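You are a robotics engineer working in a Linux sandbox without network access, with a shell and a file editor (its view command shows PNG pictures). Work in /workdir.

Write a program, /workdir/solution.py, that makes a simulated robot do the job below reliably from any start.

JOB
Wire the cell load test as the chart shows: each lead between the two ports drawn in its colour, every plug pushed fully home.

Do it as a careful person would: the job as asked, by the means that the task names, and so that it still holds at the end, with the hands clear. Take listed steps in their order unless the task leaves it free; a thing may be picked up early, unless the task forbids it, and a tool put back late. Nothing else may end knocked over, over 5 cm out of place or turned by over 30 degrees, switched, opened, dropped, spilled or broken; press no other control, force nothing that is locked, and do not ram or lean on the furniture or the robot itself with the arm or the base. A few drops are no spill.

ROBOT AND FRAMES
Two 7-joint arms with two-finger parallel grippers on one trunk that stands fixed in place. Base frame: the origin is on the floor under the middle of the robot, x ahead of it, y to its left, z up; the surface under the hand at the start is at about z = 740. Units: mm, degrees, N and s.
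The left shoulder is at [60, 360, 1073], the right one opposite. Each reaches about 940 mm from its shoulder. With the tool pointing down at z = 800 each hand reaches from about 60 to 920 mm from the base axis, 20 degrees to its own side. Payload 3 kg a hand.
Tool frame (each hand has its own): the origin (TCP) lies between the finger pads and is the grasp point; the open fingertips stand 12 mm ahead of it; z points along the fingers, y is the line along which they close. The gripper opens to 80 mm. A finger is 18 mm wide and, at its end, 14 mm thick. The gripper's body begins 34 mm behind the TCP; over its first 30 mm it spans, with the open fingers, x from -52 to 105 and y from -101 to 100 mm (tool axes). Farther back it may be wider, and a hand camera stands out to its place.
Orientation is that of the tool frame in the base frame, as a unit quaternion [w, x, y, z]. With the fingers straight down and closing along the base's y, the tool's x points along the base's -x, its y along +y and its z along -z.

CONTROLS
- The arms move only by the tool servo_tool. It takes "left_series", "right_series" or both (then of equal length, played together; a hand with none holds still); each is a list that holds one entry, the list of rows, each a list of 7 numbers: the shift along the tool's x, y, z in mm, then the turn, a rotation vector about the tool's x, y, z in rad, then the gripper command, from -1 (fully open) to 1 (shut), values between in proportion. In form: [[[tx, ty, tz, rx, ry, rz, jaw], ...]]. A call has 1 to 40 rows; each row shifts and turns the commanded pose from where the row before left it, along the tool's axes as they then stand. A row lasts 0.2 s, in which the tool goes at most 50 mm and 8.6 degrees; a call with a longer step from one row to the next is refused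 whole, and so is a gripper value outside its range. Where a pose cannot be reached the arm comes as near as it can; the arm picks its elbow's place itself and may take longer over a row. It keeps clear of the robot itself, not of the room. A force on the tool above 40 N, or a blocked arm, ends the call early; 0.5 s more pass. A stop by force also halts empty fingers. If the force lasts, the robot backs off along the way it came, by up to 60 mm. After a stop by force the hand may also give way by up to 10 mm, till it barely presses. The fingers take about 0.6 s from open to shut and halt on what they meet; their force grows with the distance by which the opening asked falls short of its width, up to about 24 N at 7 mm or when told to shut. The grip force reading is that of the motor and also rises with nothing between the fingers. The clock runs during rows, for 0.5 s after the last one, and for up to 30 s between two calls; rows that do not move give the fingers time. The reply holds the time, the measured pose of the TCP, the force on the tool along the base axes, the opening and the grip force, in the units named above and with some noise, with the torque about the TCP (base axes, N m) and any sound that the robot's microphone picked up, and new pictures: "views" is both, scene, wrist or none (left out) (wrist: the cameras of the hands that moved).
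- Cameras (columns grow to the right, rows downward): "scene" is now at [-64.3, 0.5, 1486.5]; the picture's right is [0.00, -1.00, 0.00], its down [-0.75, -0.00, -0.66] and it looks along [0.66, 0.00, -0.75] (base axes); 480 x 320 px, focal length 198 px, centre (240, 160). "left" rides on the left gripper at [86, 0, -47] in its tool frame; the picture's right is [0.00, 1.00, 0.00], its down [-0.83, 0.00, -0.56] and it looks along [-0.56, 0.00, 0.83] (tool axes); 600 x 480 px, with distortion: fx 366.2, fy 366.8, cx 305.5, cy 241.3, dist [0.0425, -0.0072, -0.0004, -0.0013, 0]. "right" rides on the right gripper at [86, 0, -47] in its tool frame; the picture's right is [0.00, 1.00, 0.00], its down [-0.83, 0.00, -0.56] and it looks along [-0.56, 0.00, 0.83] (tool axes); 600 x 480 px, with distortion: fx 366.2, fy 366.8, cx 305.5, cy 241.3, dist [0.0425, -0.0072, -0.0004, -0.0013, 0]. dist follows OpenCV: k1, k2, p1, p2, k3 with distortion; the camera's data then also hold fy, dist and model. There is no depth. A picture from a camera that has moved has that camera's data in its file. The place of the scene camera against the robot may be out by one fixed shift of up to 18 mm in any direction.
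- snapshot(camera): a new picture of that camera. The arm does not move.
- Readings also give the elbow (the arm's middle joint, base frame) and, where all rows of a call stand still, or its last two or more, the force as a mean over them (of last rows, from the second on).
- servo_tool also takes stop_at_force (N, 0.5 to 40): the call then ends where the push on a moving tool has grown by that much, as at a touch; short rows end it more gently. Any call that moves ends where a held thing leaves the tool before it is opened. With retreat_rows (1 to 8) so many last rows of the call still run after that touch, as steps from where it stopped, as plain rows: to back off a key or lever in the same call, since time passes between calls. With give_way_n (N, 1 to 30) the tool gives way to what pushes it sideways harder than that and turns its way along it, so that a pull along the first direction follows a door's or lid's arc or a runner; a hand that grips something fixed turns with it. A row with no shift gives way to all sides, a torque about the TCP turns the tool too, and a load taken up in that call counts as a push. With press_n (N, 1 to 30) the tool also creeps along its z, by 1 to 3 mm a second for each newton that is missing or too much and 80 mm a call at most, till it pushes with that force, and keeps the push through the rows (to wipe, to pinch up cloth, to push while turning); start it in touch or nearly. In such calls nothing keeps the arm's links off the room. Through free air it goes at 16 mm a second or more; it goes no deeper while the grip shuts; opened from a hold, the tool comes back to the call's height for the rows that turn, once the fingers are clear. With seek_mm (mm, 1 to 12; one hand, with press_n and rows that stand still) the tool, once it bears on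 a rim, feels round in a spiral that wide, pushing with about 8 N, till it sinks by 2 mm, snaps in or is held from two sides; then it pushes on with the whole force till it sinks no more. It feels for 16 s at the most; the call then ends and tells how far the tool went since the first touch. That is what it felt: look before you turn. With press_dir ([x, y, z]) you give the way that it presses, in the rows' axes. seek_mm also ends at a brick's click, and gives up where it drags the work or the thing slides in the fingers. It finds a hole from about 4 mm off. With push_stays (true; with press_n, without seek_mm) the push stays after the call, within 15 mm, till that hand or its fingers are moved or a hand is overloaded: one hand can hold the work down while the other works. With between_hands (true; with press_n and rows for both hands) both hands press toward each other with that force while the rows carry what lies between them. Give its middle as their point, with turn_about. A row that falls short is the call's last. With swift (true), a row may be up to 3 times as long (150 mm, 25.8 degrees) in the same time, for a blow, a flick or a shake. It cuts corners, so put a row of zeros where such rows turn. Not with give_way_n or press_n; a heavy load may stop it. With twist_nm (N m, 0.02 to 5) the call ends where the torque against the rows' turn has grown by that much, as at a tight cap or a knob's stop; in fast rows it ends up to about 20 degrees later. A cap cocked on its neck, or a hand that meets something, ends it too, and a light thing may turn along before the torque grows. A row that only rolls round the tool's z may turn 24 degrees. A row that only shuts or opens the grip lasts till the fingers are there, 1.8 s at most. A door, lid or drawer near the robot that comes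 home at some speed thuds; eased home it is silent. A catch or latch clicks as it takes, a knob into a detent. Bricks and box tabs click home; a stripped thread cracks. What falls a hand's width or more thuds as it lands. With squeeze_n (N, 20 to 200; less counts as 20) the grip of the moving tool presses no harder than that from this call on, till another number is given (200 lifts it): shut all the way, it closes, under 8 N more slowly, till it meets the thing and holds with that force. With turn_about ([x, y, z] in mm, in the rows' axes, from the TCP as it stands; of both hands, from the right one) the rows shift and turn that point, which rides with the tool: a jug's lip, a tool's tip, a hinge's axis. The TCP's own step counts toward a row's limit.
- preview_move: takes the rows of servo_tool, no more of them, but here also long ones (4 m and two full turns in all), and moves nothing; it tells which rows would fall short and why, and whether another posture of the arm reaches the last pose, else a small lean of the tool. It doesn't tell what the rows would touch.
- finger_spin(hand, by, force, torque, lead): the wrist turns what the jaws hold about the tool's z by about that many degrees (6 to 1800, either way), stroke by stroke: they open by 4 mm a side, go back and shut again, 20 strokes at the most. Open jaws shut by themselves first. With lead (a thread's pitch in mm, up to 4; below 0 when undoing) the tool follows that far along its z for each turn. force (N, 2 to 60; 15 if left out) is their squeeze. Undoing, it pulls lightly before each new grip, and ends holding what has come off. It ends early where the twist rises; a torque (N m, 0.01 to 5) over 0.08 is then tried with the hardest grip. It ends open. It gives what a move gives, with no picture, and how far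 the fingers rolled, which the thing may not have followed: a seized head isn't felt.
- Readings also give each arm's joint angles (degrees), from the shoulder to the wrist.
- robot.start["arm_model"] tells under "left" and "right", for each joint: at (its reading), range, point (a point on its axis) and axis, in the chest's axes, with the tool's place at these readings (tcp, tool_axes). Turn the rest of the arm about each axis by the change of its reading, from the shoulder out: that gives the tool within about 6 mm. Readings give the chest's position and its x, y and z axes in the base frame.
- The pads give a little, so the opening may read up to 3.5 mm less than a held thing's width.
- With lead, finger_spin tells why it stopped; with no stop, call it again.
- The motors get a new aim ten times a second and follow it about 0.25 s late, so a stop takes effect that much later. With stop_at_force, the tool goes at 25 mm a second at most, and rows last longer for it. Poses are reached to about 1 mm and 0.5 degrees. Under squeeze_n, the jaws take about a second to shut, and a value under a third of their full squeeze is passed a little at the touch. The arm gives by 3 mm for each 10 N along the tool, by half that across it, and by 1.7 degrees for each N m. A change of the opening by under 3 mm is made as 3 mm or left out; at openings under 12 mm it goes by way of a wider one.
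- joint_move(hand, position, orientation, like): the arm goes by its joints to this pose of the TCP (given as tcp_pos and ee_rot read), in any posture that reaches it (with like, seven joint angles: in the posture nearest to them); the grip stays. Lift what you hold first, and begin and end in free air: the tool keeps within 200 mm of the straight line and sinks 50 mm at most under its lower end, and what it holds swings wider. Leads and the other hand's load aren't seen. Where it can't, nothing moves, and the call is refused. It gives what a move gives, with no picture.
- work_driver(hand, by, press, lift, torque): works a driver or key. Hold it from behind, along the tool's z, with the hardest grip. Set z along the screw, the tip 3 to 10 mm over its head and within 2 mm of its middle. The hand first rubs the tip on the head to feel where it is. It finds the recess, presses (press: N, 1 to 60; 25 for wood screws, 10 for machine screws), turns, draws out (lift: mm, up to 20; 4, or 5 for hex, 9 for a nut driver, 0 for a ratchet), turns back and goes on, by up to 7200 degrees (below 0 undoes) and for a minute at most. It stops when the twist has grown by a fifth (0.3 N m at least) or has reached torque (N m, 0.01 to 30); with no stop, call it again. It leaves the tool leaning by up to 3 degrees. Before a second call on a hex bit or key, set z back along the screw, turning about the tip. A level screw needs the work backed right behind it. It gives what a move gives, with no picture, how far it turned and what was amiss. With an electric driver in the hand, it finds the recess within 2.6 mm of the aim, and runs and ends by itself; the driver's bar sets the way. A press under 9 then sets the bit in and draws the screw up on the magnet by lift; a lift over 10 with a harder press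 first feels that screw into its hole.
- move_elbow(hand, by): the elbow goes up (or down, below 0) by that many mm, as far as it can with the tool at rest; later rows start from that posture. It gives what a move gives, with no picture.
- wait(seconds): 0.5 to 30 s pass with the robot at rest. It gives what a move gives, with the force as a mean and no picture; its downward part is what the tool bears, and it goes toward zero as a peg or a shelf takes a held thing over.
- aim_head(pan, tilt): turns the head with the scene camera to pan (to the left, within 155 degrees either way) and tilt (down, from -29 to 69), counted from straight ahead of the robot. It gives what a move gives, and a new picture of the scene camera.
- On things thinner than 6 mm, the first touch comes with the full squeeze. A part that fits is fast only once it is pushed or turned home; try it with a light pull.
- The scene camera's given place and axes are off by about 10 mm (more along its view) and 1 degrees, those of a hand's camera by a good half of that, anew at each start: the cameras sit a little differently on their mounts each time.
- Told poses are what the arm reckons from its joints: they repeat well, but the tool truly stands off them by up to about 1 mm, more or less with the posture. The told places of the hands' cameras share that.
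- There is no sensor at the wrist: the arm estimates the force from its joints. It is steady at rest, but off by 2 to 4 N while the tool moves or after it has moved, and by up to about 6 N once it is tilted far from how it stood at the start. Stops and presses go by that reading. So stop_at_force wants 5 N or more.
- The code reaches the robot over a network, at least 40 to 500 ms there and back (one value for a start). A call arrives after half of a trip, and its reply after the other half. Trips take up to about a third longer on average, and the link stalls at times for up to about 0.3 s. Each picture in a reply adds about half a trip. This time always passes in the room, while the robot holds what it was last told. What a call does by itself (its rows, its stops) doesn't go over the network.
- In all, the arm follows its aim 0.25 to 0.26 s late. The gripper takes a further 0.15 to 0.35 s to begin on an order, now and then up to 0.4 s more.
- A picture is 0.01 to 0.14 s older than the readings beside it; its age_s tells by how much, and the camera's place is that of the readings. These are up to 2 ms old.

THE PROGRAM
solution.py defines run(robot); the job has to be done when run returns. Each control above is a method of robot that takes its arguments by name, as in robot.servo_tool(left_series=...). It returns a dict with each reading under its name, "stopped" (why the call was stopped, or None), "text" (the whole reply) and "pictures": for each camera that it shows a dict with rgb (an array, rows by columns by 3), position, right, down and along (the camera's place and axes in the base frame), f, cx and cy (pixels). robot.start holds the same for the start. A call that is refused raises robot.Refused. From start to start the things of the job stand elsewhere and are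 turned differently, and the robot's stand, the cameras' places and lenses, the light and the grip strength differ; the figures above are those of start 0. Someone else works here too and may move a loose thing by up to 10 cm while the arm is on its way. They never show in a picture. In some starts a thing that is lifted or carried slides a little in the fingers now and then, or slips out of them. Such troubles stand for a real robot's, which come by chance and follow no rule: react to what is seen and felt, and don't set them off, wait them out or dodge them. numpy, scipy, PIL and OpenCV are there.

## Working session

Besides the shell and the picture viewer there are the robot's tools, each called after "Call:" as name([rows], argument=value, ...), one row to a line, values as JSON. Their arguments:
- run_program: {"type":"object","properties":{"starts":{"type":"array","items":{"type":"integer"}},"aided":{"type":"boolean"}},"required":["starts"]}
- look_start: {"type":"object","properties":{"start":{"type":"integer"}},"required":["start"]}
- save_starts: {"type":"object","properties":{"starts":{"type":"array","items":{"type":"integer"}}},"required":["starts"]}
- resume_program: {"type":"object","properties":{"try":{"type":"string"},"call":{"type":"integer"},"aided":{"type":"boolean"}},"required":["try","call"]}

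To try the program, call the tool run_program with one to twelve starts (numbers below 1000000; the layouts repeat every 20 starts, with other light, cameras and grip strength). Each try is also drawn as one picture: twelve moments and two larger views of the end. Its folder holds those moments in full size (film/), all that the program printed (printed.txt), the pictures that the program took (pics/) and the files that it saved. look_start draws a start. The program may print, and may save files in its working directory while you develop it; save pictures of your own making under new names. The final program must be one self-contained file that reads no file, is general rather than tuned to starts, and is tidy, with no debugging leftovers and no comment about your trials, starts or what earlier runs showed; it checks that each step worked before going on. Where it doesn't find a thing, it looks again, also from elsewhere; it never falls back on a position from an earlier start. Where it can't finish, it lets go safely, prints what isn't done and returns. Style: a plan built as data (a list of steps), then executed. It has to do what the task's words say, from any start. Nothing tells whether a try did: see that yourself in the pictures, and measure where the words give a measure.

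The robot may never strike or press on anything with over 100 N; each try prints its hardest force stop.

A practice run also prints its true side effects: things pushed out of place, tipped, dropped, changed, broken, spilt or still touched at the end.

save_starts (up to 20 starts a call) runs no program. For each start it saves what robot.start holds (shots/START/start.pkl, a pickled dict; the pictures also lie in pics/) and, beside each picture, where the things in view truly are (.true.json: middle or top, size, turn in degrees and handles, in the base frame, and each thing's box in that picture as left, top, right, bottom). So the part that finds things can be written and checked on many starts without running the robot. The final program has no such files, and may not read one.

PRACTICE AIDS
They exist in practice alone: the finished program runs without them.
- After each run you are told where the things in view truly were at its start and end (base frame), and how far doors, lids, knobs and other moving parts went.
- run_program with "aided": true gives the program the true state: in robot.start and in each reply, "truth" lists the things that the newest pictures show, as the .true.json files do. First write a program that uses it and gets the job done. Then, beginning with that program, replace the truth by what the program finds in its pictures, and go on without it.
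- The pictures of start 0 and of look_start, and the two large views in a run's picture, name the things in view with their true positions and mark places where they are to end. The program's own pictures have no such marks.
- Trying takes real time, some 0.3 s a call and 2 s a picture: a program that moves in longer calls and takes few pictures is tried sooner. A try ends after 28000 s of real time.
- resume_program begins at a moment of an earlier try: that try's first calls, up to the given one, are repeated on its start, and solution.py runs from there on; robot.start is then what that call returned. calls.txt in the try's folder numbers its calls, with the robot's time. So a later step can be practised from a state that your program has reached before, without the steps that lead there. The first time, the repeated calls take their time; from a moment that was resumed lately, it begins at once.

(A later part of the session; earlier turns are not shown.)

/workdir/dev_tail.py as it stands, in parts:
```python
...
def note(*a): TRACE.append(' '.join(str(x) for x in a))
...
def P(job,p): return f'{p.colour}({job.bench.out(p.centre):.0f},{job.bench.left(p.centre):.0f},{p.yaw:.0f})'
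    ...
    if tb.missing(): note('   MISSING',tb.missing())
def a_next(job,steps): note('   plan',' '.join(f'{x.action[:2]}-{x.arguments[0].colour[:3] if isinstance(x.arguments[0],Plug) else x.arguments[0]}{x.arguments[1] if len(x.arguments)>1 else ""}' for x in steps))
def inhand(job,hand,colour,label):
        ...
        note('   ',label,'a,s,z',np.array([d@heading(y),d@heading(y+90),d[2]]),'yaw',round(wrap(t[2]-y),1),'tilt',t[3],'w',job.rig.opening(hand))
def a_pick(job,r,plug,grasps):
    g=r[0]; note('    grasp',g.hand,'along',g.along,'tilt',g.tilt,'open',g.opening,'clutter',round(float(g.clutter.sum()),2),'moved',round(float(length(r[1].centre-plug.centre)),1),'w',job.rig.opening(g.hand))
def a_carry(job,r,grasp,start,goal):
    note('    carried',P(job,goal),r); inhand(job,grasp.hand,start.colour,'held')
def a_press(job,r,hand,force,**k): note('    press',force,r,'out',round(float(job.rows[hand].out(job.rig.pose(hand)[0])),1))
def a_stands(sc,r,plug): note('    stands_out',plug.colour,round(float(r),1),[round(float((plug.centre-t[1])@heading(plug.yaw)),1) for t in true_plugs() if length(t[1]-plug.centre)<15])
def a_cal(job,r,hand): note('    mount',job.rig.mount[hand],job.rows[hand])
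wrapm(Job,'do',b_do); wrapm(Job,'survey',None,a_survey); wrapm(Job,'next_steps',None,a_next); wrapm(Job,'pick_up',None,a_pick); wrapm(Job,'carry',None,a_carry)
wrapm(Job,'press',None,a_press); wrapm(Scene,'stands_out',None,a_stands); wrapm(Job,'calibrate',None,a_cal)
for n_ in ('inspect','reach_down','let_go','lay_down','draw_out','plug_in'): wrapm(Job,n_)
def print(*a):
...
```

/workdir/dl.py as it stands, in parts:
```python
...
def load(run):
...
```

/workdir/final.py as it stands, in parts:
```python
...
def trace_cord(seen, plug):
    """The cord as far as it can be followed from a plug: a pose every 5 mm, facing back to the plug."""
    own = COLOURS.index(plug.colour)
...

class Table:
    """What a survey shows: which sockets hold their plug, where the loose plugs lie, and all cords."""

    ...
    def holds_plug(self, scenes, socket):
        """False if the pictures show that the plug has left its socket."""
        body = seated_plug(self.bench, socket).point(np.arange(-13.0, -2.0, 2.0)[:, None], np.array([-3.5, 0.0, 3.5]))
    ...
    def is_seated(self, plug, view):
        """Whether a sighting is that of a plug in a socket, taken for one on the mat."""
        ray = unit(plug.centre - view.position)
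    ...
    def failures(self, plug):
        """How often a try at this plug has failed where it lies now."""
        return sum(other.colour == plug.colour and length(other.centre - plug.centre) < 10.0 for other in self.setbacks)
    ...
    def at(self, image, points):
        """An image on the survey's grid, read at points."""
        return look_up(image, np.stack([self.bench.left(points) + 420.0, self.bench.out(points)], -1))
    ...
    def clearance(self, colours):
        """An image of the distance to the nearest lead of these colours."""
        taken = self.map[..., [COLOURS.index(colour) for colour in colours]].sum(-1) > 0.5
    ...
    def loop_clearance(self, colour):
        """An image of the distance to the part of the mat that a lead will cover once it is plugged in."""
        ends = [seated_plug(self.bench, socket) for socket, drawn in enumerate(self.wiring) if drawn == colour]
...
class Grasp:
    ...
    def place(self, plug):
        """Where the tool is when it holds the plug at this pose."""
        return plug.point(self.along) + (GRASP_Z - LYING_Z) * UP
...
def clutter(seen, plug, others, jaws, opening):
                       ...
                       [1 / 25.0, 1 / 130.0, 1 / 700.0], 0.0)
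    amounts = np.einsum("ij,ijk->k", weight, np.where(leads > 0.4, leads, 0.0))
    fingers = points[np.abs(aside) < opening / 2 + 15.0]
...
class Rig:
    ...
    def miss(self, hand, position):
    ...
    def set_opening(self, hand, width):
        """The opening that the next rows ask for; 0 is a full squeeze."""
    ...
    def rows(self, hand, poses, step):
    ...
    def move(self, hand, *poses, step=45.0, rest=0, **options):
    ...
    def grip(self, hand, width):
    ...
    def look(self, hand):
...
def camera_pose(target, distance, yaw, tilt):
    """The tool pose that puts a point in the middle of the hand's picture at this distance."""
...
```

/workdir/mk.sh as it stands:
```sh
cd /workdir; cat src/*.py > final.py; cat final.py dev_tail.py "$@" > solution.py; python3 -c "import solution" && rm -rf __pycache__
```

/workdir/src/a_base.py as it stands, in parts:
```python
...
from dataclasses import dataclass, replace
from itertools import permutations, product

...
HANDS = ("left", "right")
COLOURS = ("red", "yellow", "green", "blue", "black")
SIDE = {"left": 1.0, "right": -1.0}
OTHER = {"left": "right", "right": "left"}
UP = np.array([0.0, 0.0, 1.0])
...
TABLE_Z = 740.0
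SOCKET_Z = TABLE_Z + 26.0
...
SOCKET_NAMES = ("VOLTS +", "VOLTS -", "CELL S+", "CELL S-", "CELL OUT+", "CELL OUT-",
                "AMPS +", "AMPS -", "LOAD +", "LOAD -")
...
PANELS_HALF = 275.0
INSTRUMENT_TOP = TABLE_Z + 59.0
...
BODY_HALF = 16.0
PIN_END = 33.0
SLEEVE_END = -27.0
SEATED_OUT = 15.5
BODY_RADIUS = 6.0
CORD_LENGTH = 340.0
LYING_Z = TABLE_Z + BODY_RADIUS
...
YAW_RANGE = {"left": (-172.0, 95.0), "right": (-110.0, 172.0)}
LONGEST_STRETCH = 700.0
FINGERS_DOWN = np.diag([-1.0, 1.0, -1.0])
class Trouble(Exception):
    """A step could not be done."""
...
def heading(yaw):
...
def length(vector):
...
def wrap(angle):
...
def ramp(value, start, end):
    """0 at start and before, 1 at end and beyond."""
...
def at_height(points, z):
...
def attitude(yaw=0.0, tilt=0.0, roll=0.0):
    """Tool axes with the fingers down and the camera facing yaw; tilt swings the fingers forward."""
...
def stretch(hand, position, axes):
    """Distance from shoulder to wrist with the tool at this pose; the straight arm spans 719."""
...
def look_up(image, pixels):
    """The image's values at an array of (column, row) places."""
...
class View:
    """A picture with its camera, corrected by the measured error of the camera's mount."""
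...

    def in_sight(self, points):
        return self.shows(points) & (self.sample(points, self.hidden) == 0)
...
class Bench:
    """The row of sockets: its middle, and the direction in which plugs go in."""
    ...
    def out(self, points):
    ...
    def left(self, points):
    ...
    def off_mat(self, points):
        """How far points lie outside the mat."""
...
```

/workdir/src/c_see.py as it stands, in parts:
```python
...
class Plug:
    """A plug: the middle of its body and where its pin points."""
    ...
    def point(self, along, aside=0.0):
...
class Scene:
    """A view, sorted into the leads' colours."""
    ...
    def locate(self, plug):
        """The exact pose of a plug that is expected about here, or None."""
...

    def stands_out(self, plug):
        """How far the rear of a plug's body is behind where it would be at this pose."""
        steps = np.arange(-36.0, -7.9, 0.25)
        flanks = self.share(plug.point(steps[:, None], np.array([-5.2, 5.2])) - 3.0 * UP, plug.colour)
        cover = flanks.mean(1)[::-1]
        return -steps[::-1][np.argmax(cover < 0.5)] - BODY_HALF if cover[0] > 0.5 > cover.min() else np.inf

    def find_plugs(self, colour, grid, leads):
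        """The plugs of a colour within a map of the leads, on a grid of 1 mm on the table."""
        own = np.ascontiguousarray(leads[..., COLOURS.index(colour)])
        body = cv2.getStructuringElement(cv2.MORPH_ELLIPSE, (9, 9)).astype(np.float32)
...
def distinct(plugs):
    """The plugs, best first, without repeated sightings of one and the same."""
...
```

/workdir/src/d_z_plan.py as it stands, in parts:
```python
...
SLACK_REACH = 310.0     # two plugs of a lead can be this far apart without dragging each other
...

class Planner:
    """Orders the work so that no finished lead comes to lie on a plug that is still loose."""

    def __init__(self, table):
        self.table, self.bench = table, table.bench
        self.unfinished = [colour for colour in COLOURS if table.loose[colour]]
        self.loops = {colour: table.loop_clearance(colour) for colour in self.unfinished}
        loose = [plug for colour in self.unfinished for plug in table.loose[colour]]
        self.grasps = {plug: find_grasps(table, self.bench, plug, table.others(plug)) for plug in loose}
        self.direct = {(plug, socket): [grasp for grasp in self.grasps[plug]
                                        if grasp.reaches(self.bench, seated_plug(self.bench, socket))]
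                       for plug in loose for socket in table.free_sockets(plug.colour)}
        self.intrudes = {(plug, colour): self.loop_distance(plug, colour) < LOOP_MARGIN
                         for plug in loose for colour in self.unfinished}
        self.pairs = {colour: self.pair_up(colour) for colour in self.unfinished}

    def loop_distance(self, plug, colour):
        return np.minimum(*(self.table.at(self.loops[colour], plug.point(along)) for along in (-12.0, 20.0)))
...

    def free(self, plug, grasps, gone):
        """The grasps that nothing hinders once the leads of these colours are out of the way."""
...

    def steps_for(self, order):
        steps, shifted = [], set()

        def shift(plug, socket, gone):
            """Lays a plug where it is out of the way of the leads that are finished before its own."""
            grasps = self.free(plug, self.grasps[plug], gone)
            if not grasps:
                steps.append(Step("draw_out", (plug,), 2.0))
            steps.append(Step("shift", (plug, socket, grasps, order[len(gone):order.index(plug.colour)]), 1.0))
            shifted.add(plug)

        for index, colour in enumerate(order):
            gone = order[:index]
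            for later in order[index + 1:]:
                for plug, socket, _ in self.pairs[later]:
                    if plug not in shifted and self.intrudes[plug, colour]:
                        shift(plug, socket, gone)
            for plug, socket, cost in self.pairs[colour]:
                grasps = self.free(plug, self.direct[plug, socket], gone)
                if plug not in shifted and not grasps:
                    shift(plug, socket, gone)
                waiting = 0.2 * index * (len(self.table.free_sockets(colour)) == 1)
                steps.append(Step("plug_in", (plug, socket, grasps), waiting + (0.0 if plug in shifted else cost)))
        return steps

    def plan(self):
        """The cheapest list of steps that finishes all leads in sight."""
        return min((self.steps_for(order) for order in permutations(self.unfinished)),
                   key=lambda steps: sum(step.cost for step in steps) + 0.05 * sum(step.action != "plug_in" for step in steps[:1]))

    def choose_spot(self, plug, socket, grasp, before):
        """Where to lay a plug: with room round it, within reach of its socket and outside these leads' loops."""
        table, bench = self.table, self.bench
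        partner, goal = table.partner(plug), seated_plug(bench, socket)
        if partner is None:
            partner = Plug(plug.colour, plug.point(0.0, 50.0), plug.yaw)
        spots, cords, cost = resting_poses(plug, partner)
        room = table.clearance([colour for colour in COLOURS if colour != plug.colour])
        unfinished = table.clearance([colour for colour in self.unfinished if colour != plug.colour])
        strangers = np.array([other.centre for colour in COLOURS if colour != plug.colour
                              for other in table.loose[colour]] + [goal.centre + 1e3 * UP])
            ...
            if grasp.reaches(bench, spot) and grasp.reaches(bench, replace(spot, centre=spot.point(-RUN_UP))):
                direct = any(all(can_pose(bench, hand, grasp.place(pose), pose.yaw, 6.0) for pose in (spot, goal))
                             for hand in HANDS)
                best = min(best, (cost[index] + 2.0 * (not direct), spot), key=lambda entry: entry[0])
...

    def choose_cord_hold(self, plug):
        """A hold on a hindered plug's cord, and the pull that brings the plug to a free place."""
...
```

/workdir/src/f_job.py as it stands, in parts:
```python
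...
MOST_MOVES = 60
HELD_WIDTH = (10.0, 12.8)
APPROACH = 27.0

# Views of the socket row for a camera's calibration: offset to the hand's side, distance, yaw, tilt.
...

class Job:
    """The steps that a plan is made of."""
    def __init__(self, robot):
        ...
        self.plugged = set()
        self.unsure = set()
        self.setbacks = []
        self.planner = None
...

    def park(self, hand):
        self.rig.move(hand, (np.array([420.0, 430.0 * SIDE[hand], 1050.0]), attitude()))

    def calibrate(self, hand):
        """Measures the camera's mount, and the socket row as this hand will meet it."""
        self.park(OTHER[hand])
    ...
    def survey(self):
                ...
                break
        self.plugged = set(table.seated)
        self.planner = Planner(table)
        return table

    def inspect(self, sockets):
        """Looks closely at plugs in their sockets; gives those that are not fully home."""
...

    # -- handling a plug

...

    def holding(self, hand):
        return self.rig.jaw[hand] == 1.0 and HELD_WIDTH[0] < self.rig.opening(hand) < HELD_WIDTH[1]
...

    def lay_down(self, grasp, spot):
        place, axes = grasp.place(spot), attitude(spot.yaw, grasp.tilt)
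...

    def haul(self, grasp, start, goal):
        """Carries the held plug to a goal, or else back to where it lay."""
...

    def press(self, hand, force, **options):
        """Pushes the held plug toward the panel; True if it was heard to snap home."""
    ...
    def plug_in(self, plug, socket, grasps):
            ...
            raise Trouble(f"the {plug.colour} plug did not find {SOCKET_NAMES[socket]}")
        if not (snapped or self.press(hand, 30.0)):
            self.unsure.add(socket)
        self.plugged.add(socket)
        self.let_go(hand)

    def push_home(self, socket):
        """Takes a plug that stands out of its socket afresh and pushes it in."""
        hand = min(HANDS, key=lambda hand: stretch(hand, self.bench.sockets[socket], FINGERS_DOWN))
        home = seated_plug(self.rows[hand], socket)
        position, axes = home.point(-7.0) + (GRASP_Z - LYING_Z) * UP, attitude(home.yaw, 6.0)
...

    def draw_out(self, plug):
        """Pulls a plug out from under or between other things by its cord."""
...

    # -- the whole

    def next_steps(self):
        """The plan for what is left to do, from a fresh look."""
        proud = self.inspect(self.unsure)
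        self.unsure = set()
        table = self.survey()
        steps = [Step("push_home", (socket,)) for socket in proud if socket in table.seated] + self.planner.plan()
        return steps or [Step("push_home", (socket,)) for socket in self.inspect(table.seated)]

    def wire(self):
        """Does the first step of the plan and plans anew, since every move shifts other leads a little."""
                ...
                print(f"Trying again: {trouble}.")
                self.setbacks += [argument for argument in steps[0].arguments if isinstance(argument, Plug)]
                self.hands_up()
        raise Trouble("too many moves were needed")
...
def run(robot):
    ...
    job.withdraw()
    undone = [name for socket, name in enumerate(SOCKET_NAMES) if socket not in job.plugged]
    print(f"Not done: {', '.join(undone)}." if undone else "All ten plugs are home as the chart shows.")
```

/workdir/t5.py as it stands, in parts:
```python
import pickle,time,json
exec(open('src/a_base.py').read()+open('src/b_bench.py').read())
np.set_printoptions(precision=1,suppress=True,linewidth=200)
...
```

View /workdir/view/m.png

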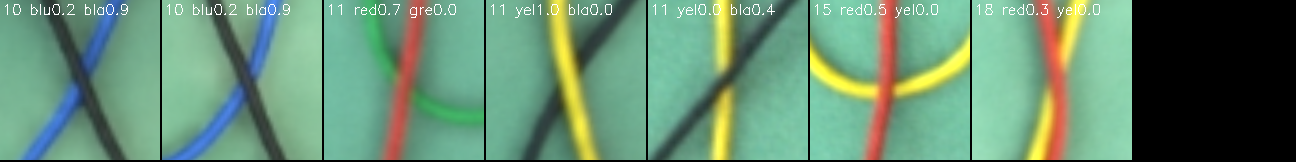

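```bash
cd /workdir && cat > src/d_table.py <<'E'


# ---------------------------------------------------------------- the state of the bench

def seated_plug(bench, socket, colour=""):
    return Plug(colour, bench.sockets[socket] - SEATED_OUT * bench.inward, bench.yaw)


def cord_curve(one, other):
    """The line that a cord is likely to take between two plugs."""
    start, end = (plug.point(SLEEVE_END) for plug in (one, other))
    t = np.linspace(0.0, 1.0, 21)[:, None]
    handle = 200.0
    for _ in range(6):
        curve = ((1 - t) ** 3 * start + 3 * t * (1 - t) ** 2 * (start - handle * heading(one.yaw))
                 + 3 * t ** 2 * (1 - t) * (end - handle * heading(other.yaw)) + t ** 3 * end)
        handle *= (CORD_LENGTH / length(np.diff(curve, axis=0)).sum()) ** 1.5
    return curve


def trace_cord(seen, plug, reach=CORD_LENGTH):
    """The cord as far as it can be followed from a plug: a pose every 5 mm, facing back to the plug."""
    own = COLOURS.index(plug.colour)
    turns = np.arange(-24.0, 24.1, 3.0)
    trail, unseen = [Plug(plug.colour, at_height(plug.point(SLEEVE_END), TABLE_Z + 3.0), plug.yaw)], 0
    while len(trail) <= reach / 5.0 and unseen < 5:
        tries = Plug(plug.colour, trail[-1].centre, trail[-1].yaw + turns[:, None])
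        leads = seen.leads(tries.point(np.arange(-18.0, -2.0, 2.0))).mean(1)
        score = 0.75 * leads[:, own] + 0.25 * leads.sum(1) + 0.1 - 0.003 * np.abs(turns)
        unseen = unseen + 1 if leads[:, own].max() < 0.25 else 0
        weight = np.maximum(score - 0.8 * score.max(), 0.0)
        yaw = wrap(trail[-1].yaw + weight @ turns / weight.sum())
        trail.append(Plug(plug.colour, trail[-1].centre - 5.0 * heading(yaw), yaw))
    return trail[:len(trail) - unseen]


class Table:
    """What a survey shows: which sockets hold their plug, where the loose plugs lie, and all cords."""

    def __init__(self, scenes, bench, wiring, plugged, setbacks):
        self.scenes, self.bench, self.wiring, self.setbacks = scenes, bench, wiring, setbacks
        self.grid = bench.place(*np.meshgrid(np.arange(0.0, 380.0), np.arange(-420.0, 420.0), indexing="ij"), LYING_Z)
        distances = np.array([length(self.grid - scene.view.position) + 1e3 * ~scene.view.in_sight(self.grid)
                              for scene in scenes])
        maps = [scene.leads(self.grid - 2.0 * UP) * (bench.out(self.grid) > 4.0)[..., None] for scene in scenes]
        self.map = np.choose(distances.argmin(0)[..., None], maps)
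        maps = [leads * (distance < distances.min(0) + 60.0)[..., None] for leads, distance in zip(maps, distances)]
        self.seated = {socket: seated_plug(bench, socket, wiring[socket]) for socket in plugged if self.holds_plug(socket)}
        self.loose = {}
        for colour in COLOURS:
            found = [replace(plug, score=self.trust(plug))
                     for scene, leads in zip(scenes, maps) for plug in scene.find_plugs(colour, self.grid, leads)
                     if not self.is_seated(plug, scene.view)]
            self.loose[colour] = [plug for plug in distinct(found) if plug.score > 0.55][:len(self.free_sockets(colour))]

    def holds_plug(self, socket):
        """False if the pictures show that the plug has left its socket."""
        body = seated_plug(self.bench, socket).point(np.arange(-13.0, 6.0, 2.0)[:, None], np.array([-3.5, 0.0, 3.5]))
        seen = [scene.leads(body).mean((0, 1)) for scene in self.scenes if scene.view.in_sight(body).all()]
        own = COLOURS.index(self.wiring[socket])
        return max((0.4 * leads[own] + 0.6 * leads.sum() for leads in seen), default=1.0) > 0.5

    def is_seated(self, plug, view):
        """Whether a sighting is that of a plug in a socket, taken for one on the mat."""
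        raised = view.meets(plug.centre, SOCKET_Z)
        return any(length(other.point(np.arange(-30.0, 21.0, 5.0)) - raised).min() < 8.0
                   for other in self.seated.values() if other.colour == plug.colour)

    def failures(self, plug):
        """How often a try at this plug has failed where it lies now."""
        return sum(other.colour == plug.colour and length(other.centre - plug.centre) < 8.0 for other in self.setbacks)

    def trust(self, plug):
        return plug.score - 0.02 * self.failures(plug) - 0.15 * ramp(self.bench.off_mat(plug.centre), 0.0, 15.0)

    def free_sockets(self, colour):
        return [socket for socket, drawn in enumerate(self.wiring) if drawn == colour and socket not in self.seated]

    def plugs(self):
        return [plug for plugs in self.loose.values() for plug in plugs] + list(self.seated.values())

    def others(self, plug):
        return [other for other in self.plugs() if other is not plug]

    def partner(self, plug):
        return next((other for other in self.others(plug) if other.colour == plug.colour), None)

    def missing(self):
        return [colour for colour in COLOURS if len(self.loose[colour]) < len(self.free_sockets(colour))]

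    def at(self, image, points):
        """An image on the survey's grid, read at points."""
        return look_up(image, np.stack([self.bench.left(points) + 420.0, self.bench.out(points)], -1))

    def leads(self, points):
        return self.at(self.map, points)

    def trail(self, plug, reach=CORD_LENGTH):
        """The traced cord of a loose plug, or of one in a socket."""
        view = min((scene.view for scene in self.scenes), key=lambda view: length(view.position - plug.centre))
        return trace_cord(self, replace(plug, centre=view.meets(plug.centre, LYING_Z)), reach)

    def covers(self):
        """The pairs of colours (upper, lower) of unfinished leads of which one lies across the other."""
        lines = {colour: np.vstack([pose.point(-np.arange(5.0)) for plug in self.plugs() if plug.colour == colour
                                    for pose in self.trail(plug, 0.55 * CORD_LENGTH)])
                 for colour in COLOURS if self.loose[colour]}
        pairs = set()
        for one, other in combinations(lines, 2):
            for crossing in lines[one][length(lines[one][:, None] - lines[other]).min(1) < 1.0]:
                shown = [np.percentile(self.leads(line[length(line - crossing) < 7.0])[:, COLOURS.index(colour)], 15)
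                         for colour, line in ((one, lines[one]), (other, lines[other]))]
                pairs.add((one, other) if shown[0] > shown[1] else (other, one))
        return pairs

    def clearance(self, colours):
        """An image of the distance to the nearest lead of these colours."""
        taken = self.map[..., [COLOURS.index(colour) for colour in colours]].sum(-1) > 0.5
        taken = cv2.morphologyEx(taken.astype(np.uint8), cv2.MORPH_OPEN, np.ones((2, 2), np.uint8))
        return cv2.distanceTransform(1 - taken, cv2.DIST_L2, 3)

    def loop_clearance(self, colour):
        """An image of the distance to the part of the mat that a lead will cover once it is plugged in."""
        ends = [seated_plug(self.bench, socket) for socket, drawn in enumerate(self.wiring) if drawn == colour]
        outline = np.vstack([ends[0].point(BODY_HALF), cord_curve(*ends), ends[1].point(BODY_HALF)])
        corners = np.c_[self.bench.left(outline) + 420.0, self.bench.out(outline)]
        free = cv2.fillPoly(np.ones(self.grid.shape[:2], np.uint8), [np.rint(corners).astype(np.int32)], 0)
        return cv2.distanceTransform(free, cv2.DIST_L2, 3)


# ---------------------------------------------------------------- choosing a grasp

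GRASP_Z = TABLE_Z + 15.7
CORD_GRASP_Z = TABLE_Z + 12.9
HOVER_Z = TABLE_Z + 80.0
FINGER_THICKNESS = 14.5

# The outline of the gripper's underside, in tool axes.
GRIPPER_RIM = np.array([(x, y, -34.0) for x in np.linspace(-52.0, 105.0, 9) for y in (-101.0, 101.0)])


@dataclass
class Grasp:
    """A hand's hold on a plug's body or, not firmly, on its cord."""
    hand: str
    jaws: Plug              # where the tool is and which way it faces
    along: float            # how far ahead of the plug's middle that is
    tilt: float
    opening: float
    clutter: np.ndarray     # how much of each lead is in the fingers' way; 1 or more in all rules it out
    cost: float

    @property
    def firm(self):
        return self.along > -BODY_HALF

    def place(self, plug):
        """Where the tool is when it holds the plug at this pose."""
        return plug.point(self.along) + (self.jaws.centre[2] - LYING_Z) * UP

    def reaches(self, bench, plug):
        return can_pose(bench, self.hand, self.place(plug), plug.yaw, self.tilt)

    def can_insert(self, bench, socket):
        return -11.0 < self.along < 5.0 and self.reaches(bench, seated_plug(bench, socket))


def can_pose(bench, hand, position, yaw, tilt):
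    """Whether the arm reaches the pose with the gripper clear of the instruments."""
    low, high = YAW_RANGE[hand]
    axes = attitude(yaw, tilt)
    rim = position + GRIPPER_RIM @ axes.T
    knocks = (bench.out(rim) < 2.0) & (np.abs(bench.left(rim)) < PANELS_HALF) & (rim[:, 2] < INSTRUMENT_TOP)
    return low <= wrap(yaw) <= high and stretch(hand, position, axes) < LONGEST_STRETCH and not knocks.any()


def clutter(seen, held, jaws, opening, others):
    """How much of each lead is in the way of fingers that come down round a plug's body or a cord."""
    on_body = jaws.centre[2] == GRASP_Z
    along, aside = np.meshgrid(np.arange(-11.0, 11.1), np.arange(-30.0, 30.1), indexing="ij")
    points = at_height(jaws.point(along, aside), LYING_Z if on_body else TABLE_Z + 3.0)
    leads = seen.leads(points)
    off_axis = np.abs((points - held.centre) @ heading(held.yaw + 90.0))
    leads[off_axis < (8.5 if on_body else 5.5), COLOURS.index(held.colour)] = 0.0
    covered = np.abs(aside) < opening / 2 + FINGER_THICKNESS
    # Fingers on a plug's body stay just above cords that lie flat; fingers on a cord do not.
    weight = np.select([off_axis < 4.0, np.abs(aside) < opening / 2 + 1.0, covered],
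                       [1 / 25.0, 1 / 130.0, 1 / 700.0] if on_body else [1 / 25.0, 1 / 25.0, 1 / 30.0], 0.0)
    amounts = np.einsum("ij,ijk->k", weight, np.where(leads > 0.5, leads, 0.0))
    for other in others:
        offset = points[covered & (np.abs(along) < 10.0)] - other.centre
        ahead, beside = offset @ heading(other.yaw), np.abs(offset @ heading(other.yaw + 90.0))
        inside = ((np.abs(ahead) < BODY_HALF) & (beside < BODY_RADIUS)) | ((np.abs(ahead - 3.0) < 30.0) & (beside < 3.0))
        amounts[COLOURS.index(other.colour)] += inside.sum() / 15.0
    return amounts


def find_grasps(seen, bench, plug, others, setbacks):
    """The ways to take a lying plug, cheapest first."""
    holds = [(plug, Plug(plug.colour, at_height(plug.point(along), GRASP_Z), wrap(plug.yaw + skew)), along,
              17.0 + 0.45 * abs(skew), abs(along + 2.0) / 40.0 + abs(skew) / 80.0)
             for along, skew in product((-2.0, -6.0, 3.0, -10.0, 11.0), (0.0, -12.0, 12.0, -24.0, 24.0))]
    holds += [(pose, replace(pose, centre=at_height(pose.centre, CORD_GRASP_Z)), SLEEVE_END - 5.0 * index,
               14.0, 0.9 + index / 25.0) for index, pose in enumerate(trace_cord(seen, plug, 130.0)) if index % 2]
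    found = []
    for held, jaws, along, opening, cost in holds:
        amounts = clutter(seen, held, jaws, opening, others)
        amounts[COLOURS.index(plug.colour)] += 0.6 * sum(
            other.colour == plug.colour and length(other.centre - jaws.centre) < 14.0 for other in setbacks)
        for hand, tilt in product(HANDS, (0.0, 6.0, 12.0) if held is plug else (0.0,)):
            if can_pose(bench, hand, jaws.centre, jaws.yaw, tilt):
                comfort = tilt / 80.0 + stretch(hand, jaws.centre, FINGERS_DOWN) / 1e4
                found.append(Grasp(hand, jaws, along, tilt, opening, amounts, cost + amounts.sum() + comfort))
    return sorted(found, key=lambda grasp: grasp.cost)


def hooked_length(seen, plug):
    """How far a plug has to be drawn back to come out from under other cords."""
    along = np.arange(SLEEVE_END, PIN_END + 4.0)
    leads = seen.leads(plug.point(along[:, None], np.array([-4.5, -3.5, 3.5, 4.5])))
    foreign = np.delete(leads, COLOURS.index(plug.colour), -1).sum(-1).mean(1)
    crossed = np.convolve(foreign, np.ones(5), "same") > 1.6
    return PIN_END + 5.0 - along[crossed][0] if crossed.any() else 0.0
E
python3 - <<'E'
import os
os.chdir('/workdir')
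a=open('src/a_base.py').read()
a=a.replace("import permutations, product","import combinations, permutations, product")
a=a.replace('''    def in_sight(self''','''    def meets(self, point, z):
        """Where the line of sight to a point is at this height."""
        ray = point - self.position
        return self.position + ray * (z - self.position[2]) / ray[2]

    def in_sight(self''')
open('src/a_base.py','w').write(a)
c=open('src/c_see.py').read()
i=c.index("    def stands_out"); j=c.index("    def find_plugs")
c=c[:i]+'''    def stands_out(self, plug):
        """How far the rear of a plug's body is behind where it would be at this pose; None if it is hidden."""
        steps = np.arange(6.0, 32.0, 0.25)
        leads = self.leads(plug.point(-steps[:, None], np.arange(-8.0, 8.1, 0.25)) - 4.5 * UP)
        width = leads[..., COLOURS.index(plug.colour)].sum(1) * 0.25
        rear = np.argmax(width < width[:12].mean() - 2.2)
        foreign = (leads.sum((1, 2)) * 0.25 - width)[:rear + 12]
        return steps[rear] - BODY_HALF if rear and 10.0 < width[:12].mean() < 14.5 and foreign.max() < 3.0 else None

'''+c[j:]
open('src/c_see.py','w').write(c)

p=open('src/d_z_plan.py').read()
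i=p.index("class Planner"); j=p.index("    def loop_distance")
p=p[:i]+'''class Planner:
    """Orders the work: upper leads first, and no finished lead may come to lie on a plug that is still loose."""

    def __init__(self, table):
        self.table, self.bench = table, table.bench
        self.unfinished = [colour for colour in COLOURS if table.loose[colour]]
        self.loops = {colour: table.loop_clearance(colour) for colour in self.unfinished}
        self.covers = table.covers()
        loose = [plug for colour in self.unfinished for plug in table.loose[colour]]
        self.grasps = {plug: find_grasps(table, self.bench, plug, table.others(plug), table.setbacks) for plug in loose}
        self.direct = {(plug, socket): [grasp for grasp in self.grasps[plug] if grasp.can_insert(self.bench, socket)]
                       for plug in loose for socket in table.free_sockets(plug.colour)}
        self.intrudes = {(plug, colour): self.loop_distance(plug, colour) < LOOP_MARGIN
                         for plug in loose for colour in self.unfinished}
        self.pairs = {colour: self.pair_up(colour) for colour in self.unfinished}

'''+p[j:]
i=p.index("    def free(self"); j=p.index("    def choose_spot")
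p=p[:i]+'''    def steps_for(self, order):
        """The steps that finish the leads in this order."""
        steps, shifted, lifted = [], set(), set()

        def free(grasps, gone):
            staying = np.array([colour not in gone for colour in COLOURS])
            return (grasp for grasp in grasps if grasp.clutter @ staying < 1.0)

        def upset(colour, gone):
            """The cost of pulling a lead from under others, which drags those along."""
            uppers = {pair for pair in self.covers if pair[1] == colour and pair[0] not in gone} - lifted
            lifted.update(uppers)
            return 1.8 * len(uppers)

        def shift(plug, socket, gone):
            """Lays a plug where it is out of the way of the leads that are finished before its own."""
            grasp = next(free(self.grasps[plug], gone), None)
            cost = (6.0 if grasp is None else 1.0 if grasp.firm else 2.0) + upset(plug.colour, gone)
            steps.append(Step("shift", (plug, socket, order[len(gone):order.index(plug.colour)]), cost))
            shifted.add(plug)

        for index, colour in enumerate(order):
            gone = order[:index]
            for later in order[index + 1:]:
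                for plug, socket, _ in self.pairs[later]:
                    if plug not in shifted and self.intrudes[plug, colour]:
                        shift(plug, socket, gone)
            for plug, socket, cost in self.pairs[colour]:
                if plug not in shifted and next(free(self.direct[plug, socket], gone), None) is None:
                    shift(plug, socket, gone)
                waiting = 0.2 * index * (len(self.table.free_sockets(colour)) == 1)
                steps.append(Step("plug_in", (plug, socket), waiting + upset(colour, gone) + cost * (plug not in shifted)))
        return steps

    def plan(self):
        """The cheapest list of steps that finishes all leads in sight; awkward steps are better left for later."""
        return min((self.steps_for(order) for order in permutations(self.unfinished)),
                   key=lambda steps: sum(step.cost * (1.0 + 0.3 / (1 + index)) for index, step in enumerate(steps)))

'''+p[j:]
p=p[:p.index("    def choose_cord_hold")].rstrip()+"\n"
p=p.replace('''                direct = any(all(can_pose(bench, hand, grasp.place(pose), pose.yaw, 6.0) for pose in (spot, goal))
''','''                direct = any(all(can_pose(bench, hand, pose.centre + 10.0 * UP, pose.yaw, 6.0) for pose in (spot, goal))
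''')
open('src/d_z_plan.py','w').write(p)

j=open('src/f_job.py').read()
j=j.replace("CARRY_Z","HOVER_Z").replace('''HELD_WIDTH = (10.0, 12.8)
APPROACH = 27.0
''','''BODY_WIDTH, CORD_WIDTH = (10.0, 12.8), (0.8, 7.5)      # what the opening reads when they are held
APPROACH = 27.0
HIGHEST_CARRY = 220.0
''')
i=j.index("    def inspect("); k=j.index("    # -- handling")
j=j[:i]+'''    def inspect(self):
        """Looks closely at the plugs in their sockets; notes those that are not fully home."""
        for hand, pair in product(HANDS, range(0, len(SOCKET_NAMES), 2)):
            sockets = {pair, pair + 1} & self.plugged
            middle = self.rows[hand].sockets[pair:pair + 2].mean(0) - 20.0 * self.bench.inward
            if sockets and hand == nearest_hand(middle):
                self.park(OTHER[hand])
                self.rig.move(hand, camera_pose(middle, 160.0, self.bench.yaw, 0.0), rest=1)
                scene = Scene(self.rig.look(hand), self.bench)
                for socket in sockets:
                    gap = scene.stands_out(seated_plug(self.rows[hand], socket, self.wiring[socket]))
                    if gap is not None:
                        (self.home.add if gap < 2.2 else self.home.discard)(socket)

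'''+j[k:]
i=j.index("    def holding("); k=j.index("    def lay_down")
j=j[:i]+'''    def holding(self, hand, firm=True):
        low, high = BODY_WIDTH if firm else CORD_WIDTH
        return low < self.rig.opening(hand) < high

    def pick_up(self, plug, first, suits):
        """Takes a plug after a last close look, by the best grasp that suits; gives that grasp."""
        rig, hand = self.rig, first.hand
        self.park(OTHER[hand])
        rig.set_opening(hand, first.opening)
        over = first.jaws if first.firm else replace(plug, centre=plug.point(-30.0), yaw=first.jaws.yaw)
        rig.move(hand, (at_height(over.centre, HOVER_Z), attitude(over.yaw, first.tilt)), rest=1)
        scene = Scene(rig.look(hand), self.bench)
        found = scene.locate(plug)
        if found is None:
            self.setbacks.append(plug)
            raise Trouble(f"the {plug.colour} plug is not where it was seen")
        grasps = find_grasps(scene, self.bench, found, self.planner.table.others(plug), self.setbacks)
        grasp = next((grasp for grasp in grasps + [first] if grasp.hand == hand and grasp.firm == first.firm
                      and grasp.clutter.sum() < 1.3 and grasp.along > -100.0 and suits(grasp)), first)
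        self.setbacks.append(grasp.jaws)
        if grasp is first and length(found.centre - plug.centre) > 4.0:
            raise Trouble(f"no room for the fingers at the {plug.colour} plug")
        rig.set_opening(hand, grasp.opening)
        axes = attitude(grasp.jaws.yaw, grasp.tilt)
        self.reach_down(hand, grasp.jaws.centre, axes)
        rig.grip(hand, 0.0)
        if not self.holding(hand, grasp.firm):
            raise Trouble(f"the fingers did not close on the {plug.colour} lead alone")
        self.setbacks.pop()
        back = hooked_length(scene, found)
        if back:
            rig.move(hand, (grasp.jaws.point(-back) + 3.0 * UP, axes), step=10.0, stop_at_force=9.0)
        return grasp

    def carry(self, grasp, goal, partner):
        """Takes the held plug to above a goal, so high that its cord clears the others; False if held back."""
        rig, hand = self.rig, grasp.hand
        here, there, yaw = rig.pose(hand)[0], grasp.place(goal), rig.yaw(hand)
        path = [(at_height(here, max(here[2], HOVER_Z - 15.0)), yaw)]
        highest = np.clip(0.9 * length(there - here), 80.0, HIGHEST_CARRY)
        for part in (0.08, 0.3, 0.5, 0.7, 0.88):
            place = here + part * (there - here)
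            span = length((place - partner.centre)[:2]) if partner else 0.0
            height = np.clip(np.sqrt(max(SLACK_REACH ** 2 - span ** 2, 0.0)), 80.0, highest)
            path.append((at_height(place, TABLE_Z + height), yaw + part * (goal.yaw - yaw)))
        path += [(at_height(there, HOVER_Z - 5.0), goal.yaw), (there + 12.0 * UP, goal.yaw)]
        done = rig.move(hand, *[(place, attitude(yaw, grasp.tilt)) for place, yaw in path], step=30.0, stop_at_force=9.0)
        if not self.holding(hand, grasp.firm):
            raise Trouble(f"the {grasp.jaws.colour} plug slipped out")
        return done and rig.miss(hand, path[-1][0]) < 4.0

'''+j[k:]
i=j.index("    def haul("); k=j.index("    def press(")
j=j[:i]+'''    def haul(self, grasp, goal, partner):
        """Carries the held plug to a goal, or else back to where it lay."""
        if not self.carry(grasp, goal, partner):
            start = replace(grasp.jaws, centre=at_height(grasp.jaws.point(-grasp.along), LYING_Z))
            self.carry(grasp, start, partner)
            self.lay_down(grasp, start)
            self.setbacks.append(grasp.jaws)
            raise Trouble(f"the {start.colour} lead was held back")

    def put_away(self, grasp, spot, partner):
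        self.haul(grasp, replace(spot, centre=spot.point(-RUN_UP) + 4.0 * UP), partner)
        self.lay_down(grasp, spot)

'''+j[k:]
i=j.index("    def shift("); k=j.index("    def push_home")
j=j[:i]+'''    def shift(self, plug, socket, before):
        """Lays a plug elsewhere on the mat."""
        grasps = self.planner.grasps[plug]
        if not grasps:
            self.setbacks.append(plug)
            raise Trouble(f"the {plug.colour} plug is out of reach")
        first = next((grasp for grasp in grasps if grasp.clutter.sum() < 1.0), grasps[0])
        spot = self.planner.choose_spot(plug, socket, first, before)
        grasp = self.pick_up(plug, first, lambda grasp: grasp.reaches(self.bench, spot))
        self.put_away(grasp, spot, self.planner.table.partner(plug))

    def plug_in(self, plug, socket):
        rig, partner = self.rig, self.planner.table.partner(plug)
        first = next(grasp for grasp in self.planner.direct[plug, socket] if grasp.clutter.sum() < 1.0)
        grasp = self.pick_up(plug, first, lambda grasp: grasp.can_insert(self.bench, socket))
        hand = grasp.hand
        home = seated_plug(self.rows[hand], socket)
        before = replace(home, centre=home.point(-APPROACH))
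        axes = attitude(home.yaw, grasp.tilt)
        self.haul(grasp, before, partner)
        rig.move(hand, (grasp.place(before), axes), step=6.0, rest=1, stop_at_force=9.0)
        rig.heard = ""
        rig.move(hand, (grasp.place(home), axes), step=4.0, stop_at_force=12.0)
        snapped = "snap" in rig.heard or self.press(hand, 24.0, seek_mm=5.0)
        short = (grasp.place(home) - rig.pose(hand)[0]) @ self.bench.inward
        if not snapped and short > 9.0:
            rig.move(hand, (grasp.place(before), axes), step=6.0)
            self.put_away(grasp, self.planner.choose_spot(plug, socket, grasp, ()), partner)
            raise Trouble(f"the {plug.colour} plug did not find {SOCKET_NAMES[socket]}")
        if snapped or self.press(hand, 30.0):
            self.home.add(socket)
        self.plugged.add(socket)
        self.let_go(hand)

'''+j[k:]
j=j.replace('''        hand = min(HANDS, key=lambda hand: stretch(hand, self.bench.sockets[socket], FINGERS_DOWN))
''','''        hand = nearest_hand(self.bench.sockets[socket])
        self.pushes[socket] += 1
''').replace('''        self.press(hand, 30.0)
        self.let_go(hand)
''','''        self.rig.heard = ""
        if self.press(hand, 30.0):
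            self.home.add(socket)
        self.let_go(hand)
''')
i=j.index("    def draw_out("); k=j.index("    def wire(")
j=j[:i]+'''    # -- the whole

    def next_steps(self):
        """The plan for what is left to do, from a fresh look."""
        self.survey()
        moves = self.planner.plan()
        if not moves:
            self.inspect()
        return [Step("push_home", (socket,)) for socket in self.plugged - self.home if self.pushes[socket] < 3] + moves

'''+j[k:]
j=j.replace('''                self.setbacks += [argument for argument in steps[0].arguments if isinstance(argument, Plug)]
''','').replace("        self.unsure = set()\n","        self.home = set()\n        self.pushes = [0] * len(SOCKET_NAMES)\n").replace('''        self.plugged = set(table.seated)
''','''        self.plugged = set(table.seated)
        self.home &= self.plugged
''').replace("if socket not in job.plugged","if socket not in job.home").replace('''class Job:''','''def nearest_hand(point):
    return min(HANDS, key=lambda hand: stretch(hand, point, FINGERS_DOWN))


class Job:''')
j=j.replace('''    def park(self, hand):
        self.rig.move(hand, (np.array([420.0, 430.0 * SIDE[hand], 1050.0]), attitude()))
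''','''    def park(self, hand):
        place = np.array([420.0, 430.0 * SIDE[hand], 1050.0])
        if self.rig.miss(hand, place) > 10.0:
            self.rig.move(hand, (place, attitude()))
''')
open('src/f_job.py','w').write(j)
t=open('dev_tail.py').read()
t=t.replace('''def a_pick(job,r,plug,grasps):
    g=r[0]; note('    grasp',g.hand,'along',g.along,'tilt',g.tilt,'open',g.opening,'clutter',round(float(g.clutter.sum()),2),'moved',round(float(length(r[1].centre-plug.centre)),1),'w',job.rig.opening(g.hand))
def a_carry(job,r,grasp,start,goal):
    note('    carried',P(job,goal),r); inhand(job,grasp.hand,start.colour,'held')''','''def a_pick(job,g,plug,first,suits):
    note('    grasp',g.hand[0],'along',g.along,'tilt',g.tilt,'clutter',round(float(g.clutter.sum()),1),'FIRST' if g is first else '',f'w{job.rig.opening(g.hand)}',f'back{job.rig.miss(g.hand,g.jaws.centre):.0f}' if job.rig.miss(g.hand,g.jaws.centre)>5 else '')
def a_carry(job,r,grasp,goal,partner):
    note('    carried',P(job,goal),r); inhand(job,grasp.hand,grasp.jaws.colour,'held')''').replace("round(float(r),1),[round","r,[round").replace("'draw_out',","'pick_up',").replace("' '.join(f'{x.action[:2]}","sorted(job.planner.covers),' '.join(f'{x.action[:2]}")
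open('dev_tail.py','w').write(t)
E
cat > t9.py <<'E'
from vt import *
import time
W=('yellow','blue','yellow','blue','red','black','red','green','green','black')
def mk(e,pics,setbacks=()):
    bench=Bench(*e['bench']); S=[Scene(View(p,e['mount'][h]),bench) for q in pics for h,p in q['pictures'].items()]
    return Table(S,bench,W,e['plugged'],list(setbacks))
def show(pl): return ' '.join(f'{x.action[:2]}-{x.arguments[0].colour[:3]}{x.arguments[1]}'+(f'({x.cost:.1f})' if x.cost>1.5 else '') for x in pl)+f' = {sum(x.cost for x in pl):.1f}'
if __name__=='__main__':
  for s in [10,11,12,15,17,18]:
    L=load(f'007_start{s}'); pics=[e for e in L if e['tag']=='survey' and e.get('pictures')]
    t=time.time(); tb=mk(dict(bench=L[-1]['bench']['left'],mount=L[-1]['mount'],plugged=[]),pics); t1=time.time(); P=Planner(tb); pl=P.plan()
    print(s,P.covers,show(pl),round(t1-t,1),round(time.time()-t1,1))
  L=load('010_start12'); e0=[e for e in L if e['tag']=='table'][-1]
  for e in L:
    if e['tag']=='inspect' and e.get('pictures'):
        h=list(e['pictures'])[0]; b=Bench(*e0['rows'][h]); sc=Scene(View(e['pictures'][h],e0['mount'][h]),b)
        print([(W[k],sc.stands_out(seated_plug(b,k,W[k]))) for k in range(10) if abs(b.sockets[k][1]-e[h+'_tcp_pos'][1])<30])
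E
python3 t9.py; sh mk.sh
```

```text
10 {('black', 'blue')} sh-red4 sh-gre8 pl-yel0 pl-yel2 pl-red6 pl-red4 pl-blu3(2.3) pl-blu1 pl-bla5 pl-bla9 pl-gre8 pl-gre7 = 6.5 1.6 0.6
11 {('yellow', 'black'), ('black', 'yellow'), ('red', 'green')} sh-gre7(2.8) pl-yel0(2.0) pl-yel2 pl-bla5 pl-bla9 pl-gre8 pl-gre7 pl-red6 pl-red4 pl-blu3 pl-blu1 = 7.7 1.5 0.5
12 {('green', 'red')} sh-yel2 sh-blu3 pl-bla5 pl-bla9 pl-gre8 pl-gre7 sh-yel0 pl-red6 pl-red4 pl-yel0 pl-yel2 pl-blu3 pl-blu1 = 5.5 1.2 0.5
15 {('red', 'yellow')} pl-blu3 sh-blu1 pl-blu1 sh-gre8 pl-yel0(2.0) pl-yel2 pl-bla5 pl-bla9 pl-red6 pl-red4 pl-gre8 pl-gre7 = 5.3 1.4 0.6
17 {('green', 'red')} sh-yel2 sh-blu3 pl-bla9 pl-bla5 pl-gre8 pl-gre7 sh-yel0 pl-red6 pl-red4 pl-yel0 pl-yel2 pl-blu3 sh-blu1 pl-blu1 = 5.4 1.5 0.6
18 {('red', 'yellow'), ('yellow', 'red')} sh-gre8 sh-gre7 sh-red4(2.8) pl-yel0(2.0) pl-yel2 sh-blu3 pl-bla9 pl-bla5 pl-gre8 pl-gre7 pl-red6 pl-red4 pl-blu3 pl-blu1 = 9.4 1.5 0.6Traceback (most recent call last):
  File "/workdir/t9.py", line 17, in <module>
    print([(W[k],sc.stands_out(seated_plug(b,k,W[k]))) for k in range(10) if abs(b.sockets[k][1]-e[h+'_tcp_pos'][1])<30])
                                                                                                 ~^^^^^^^^^^^^^^
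KeyError: 'left_tcp_pos'
```

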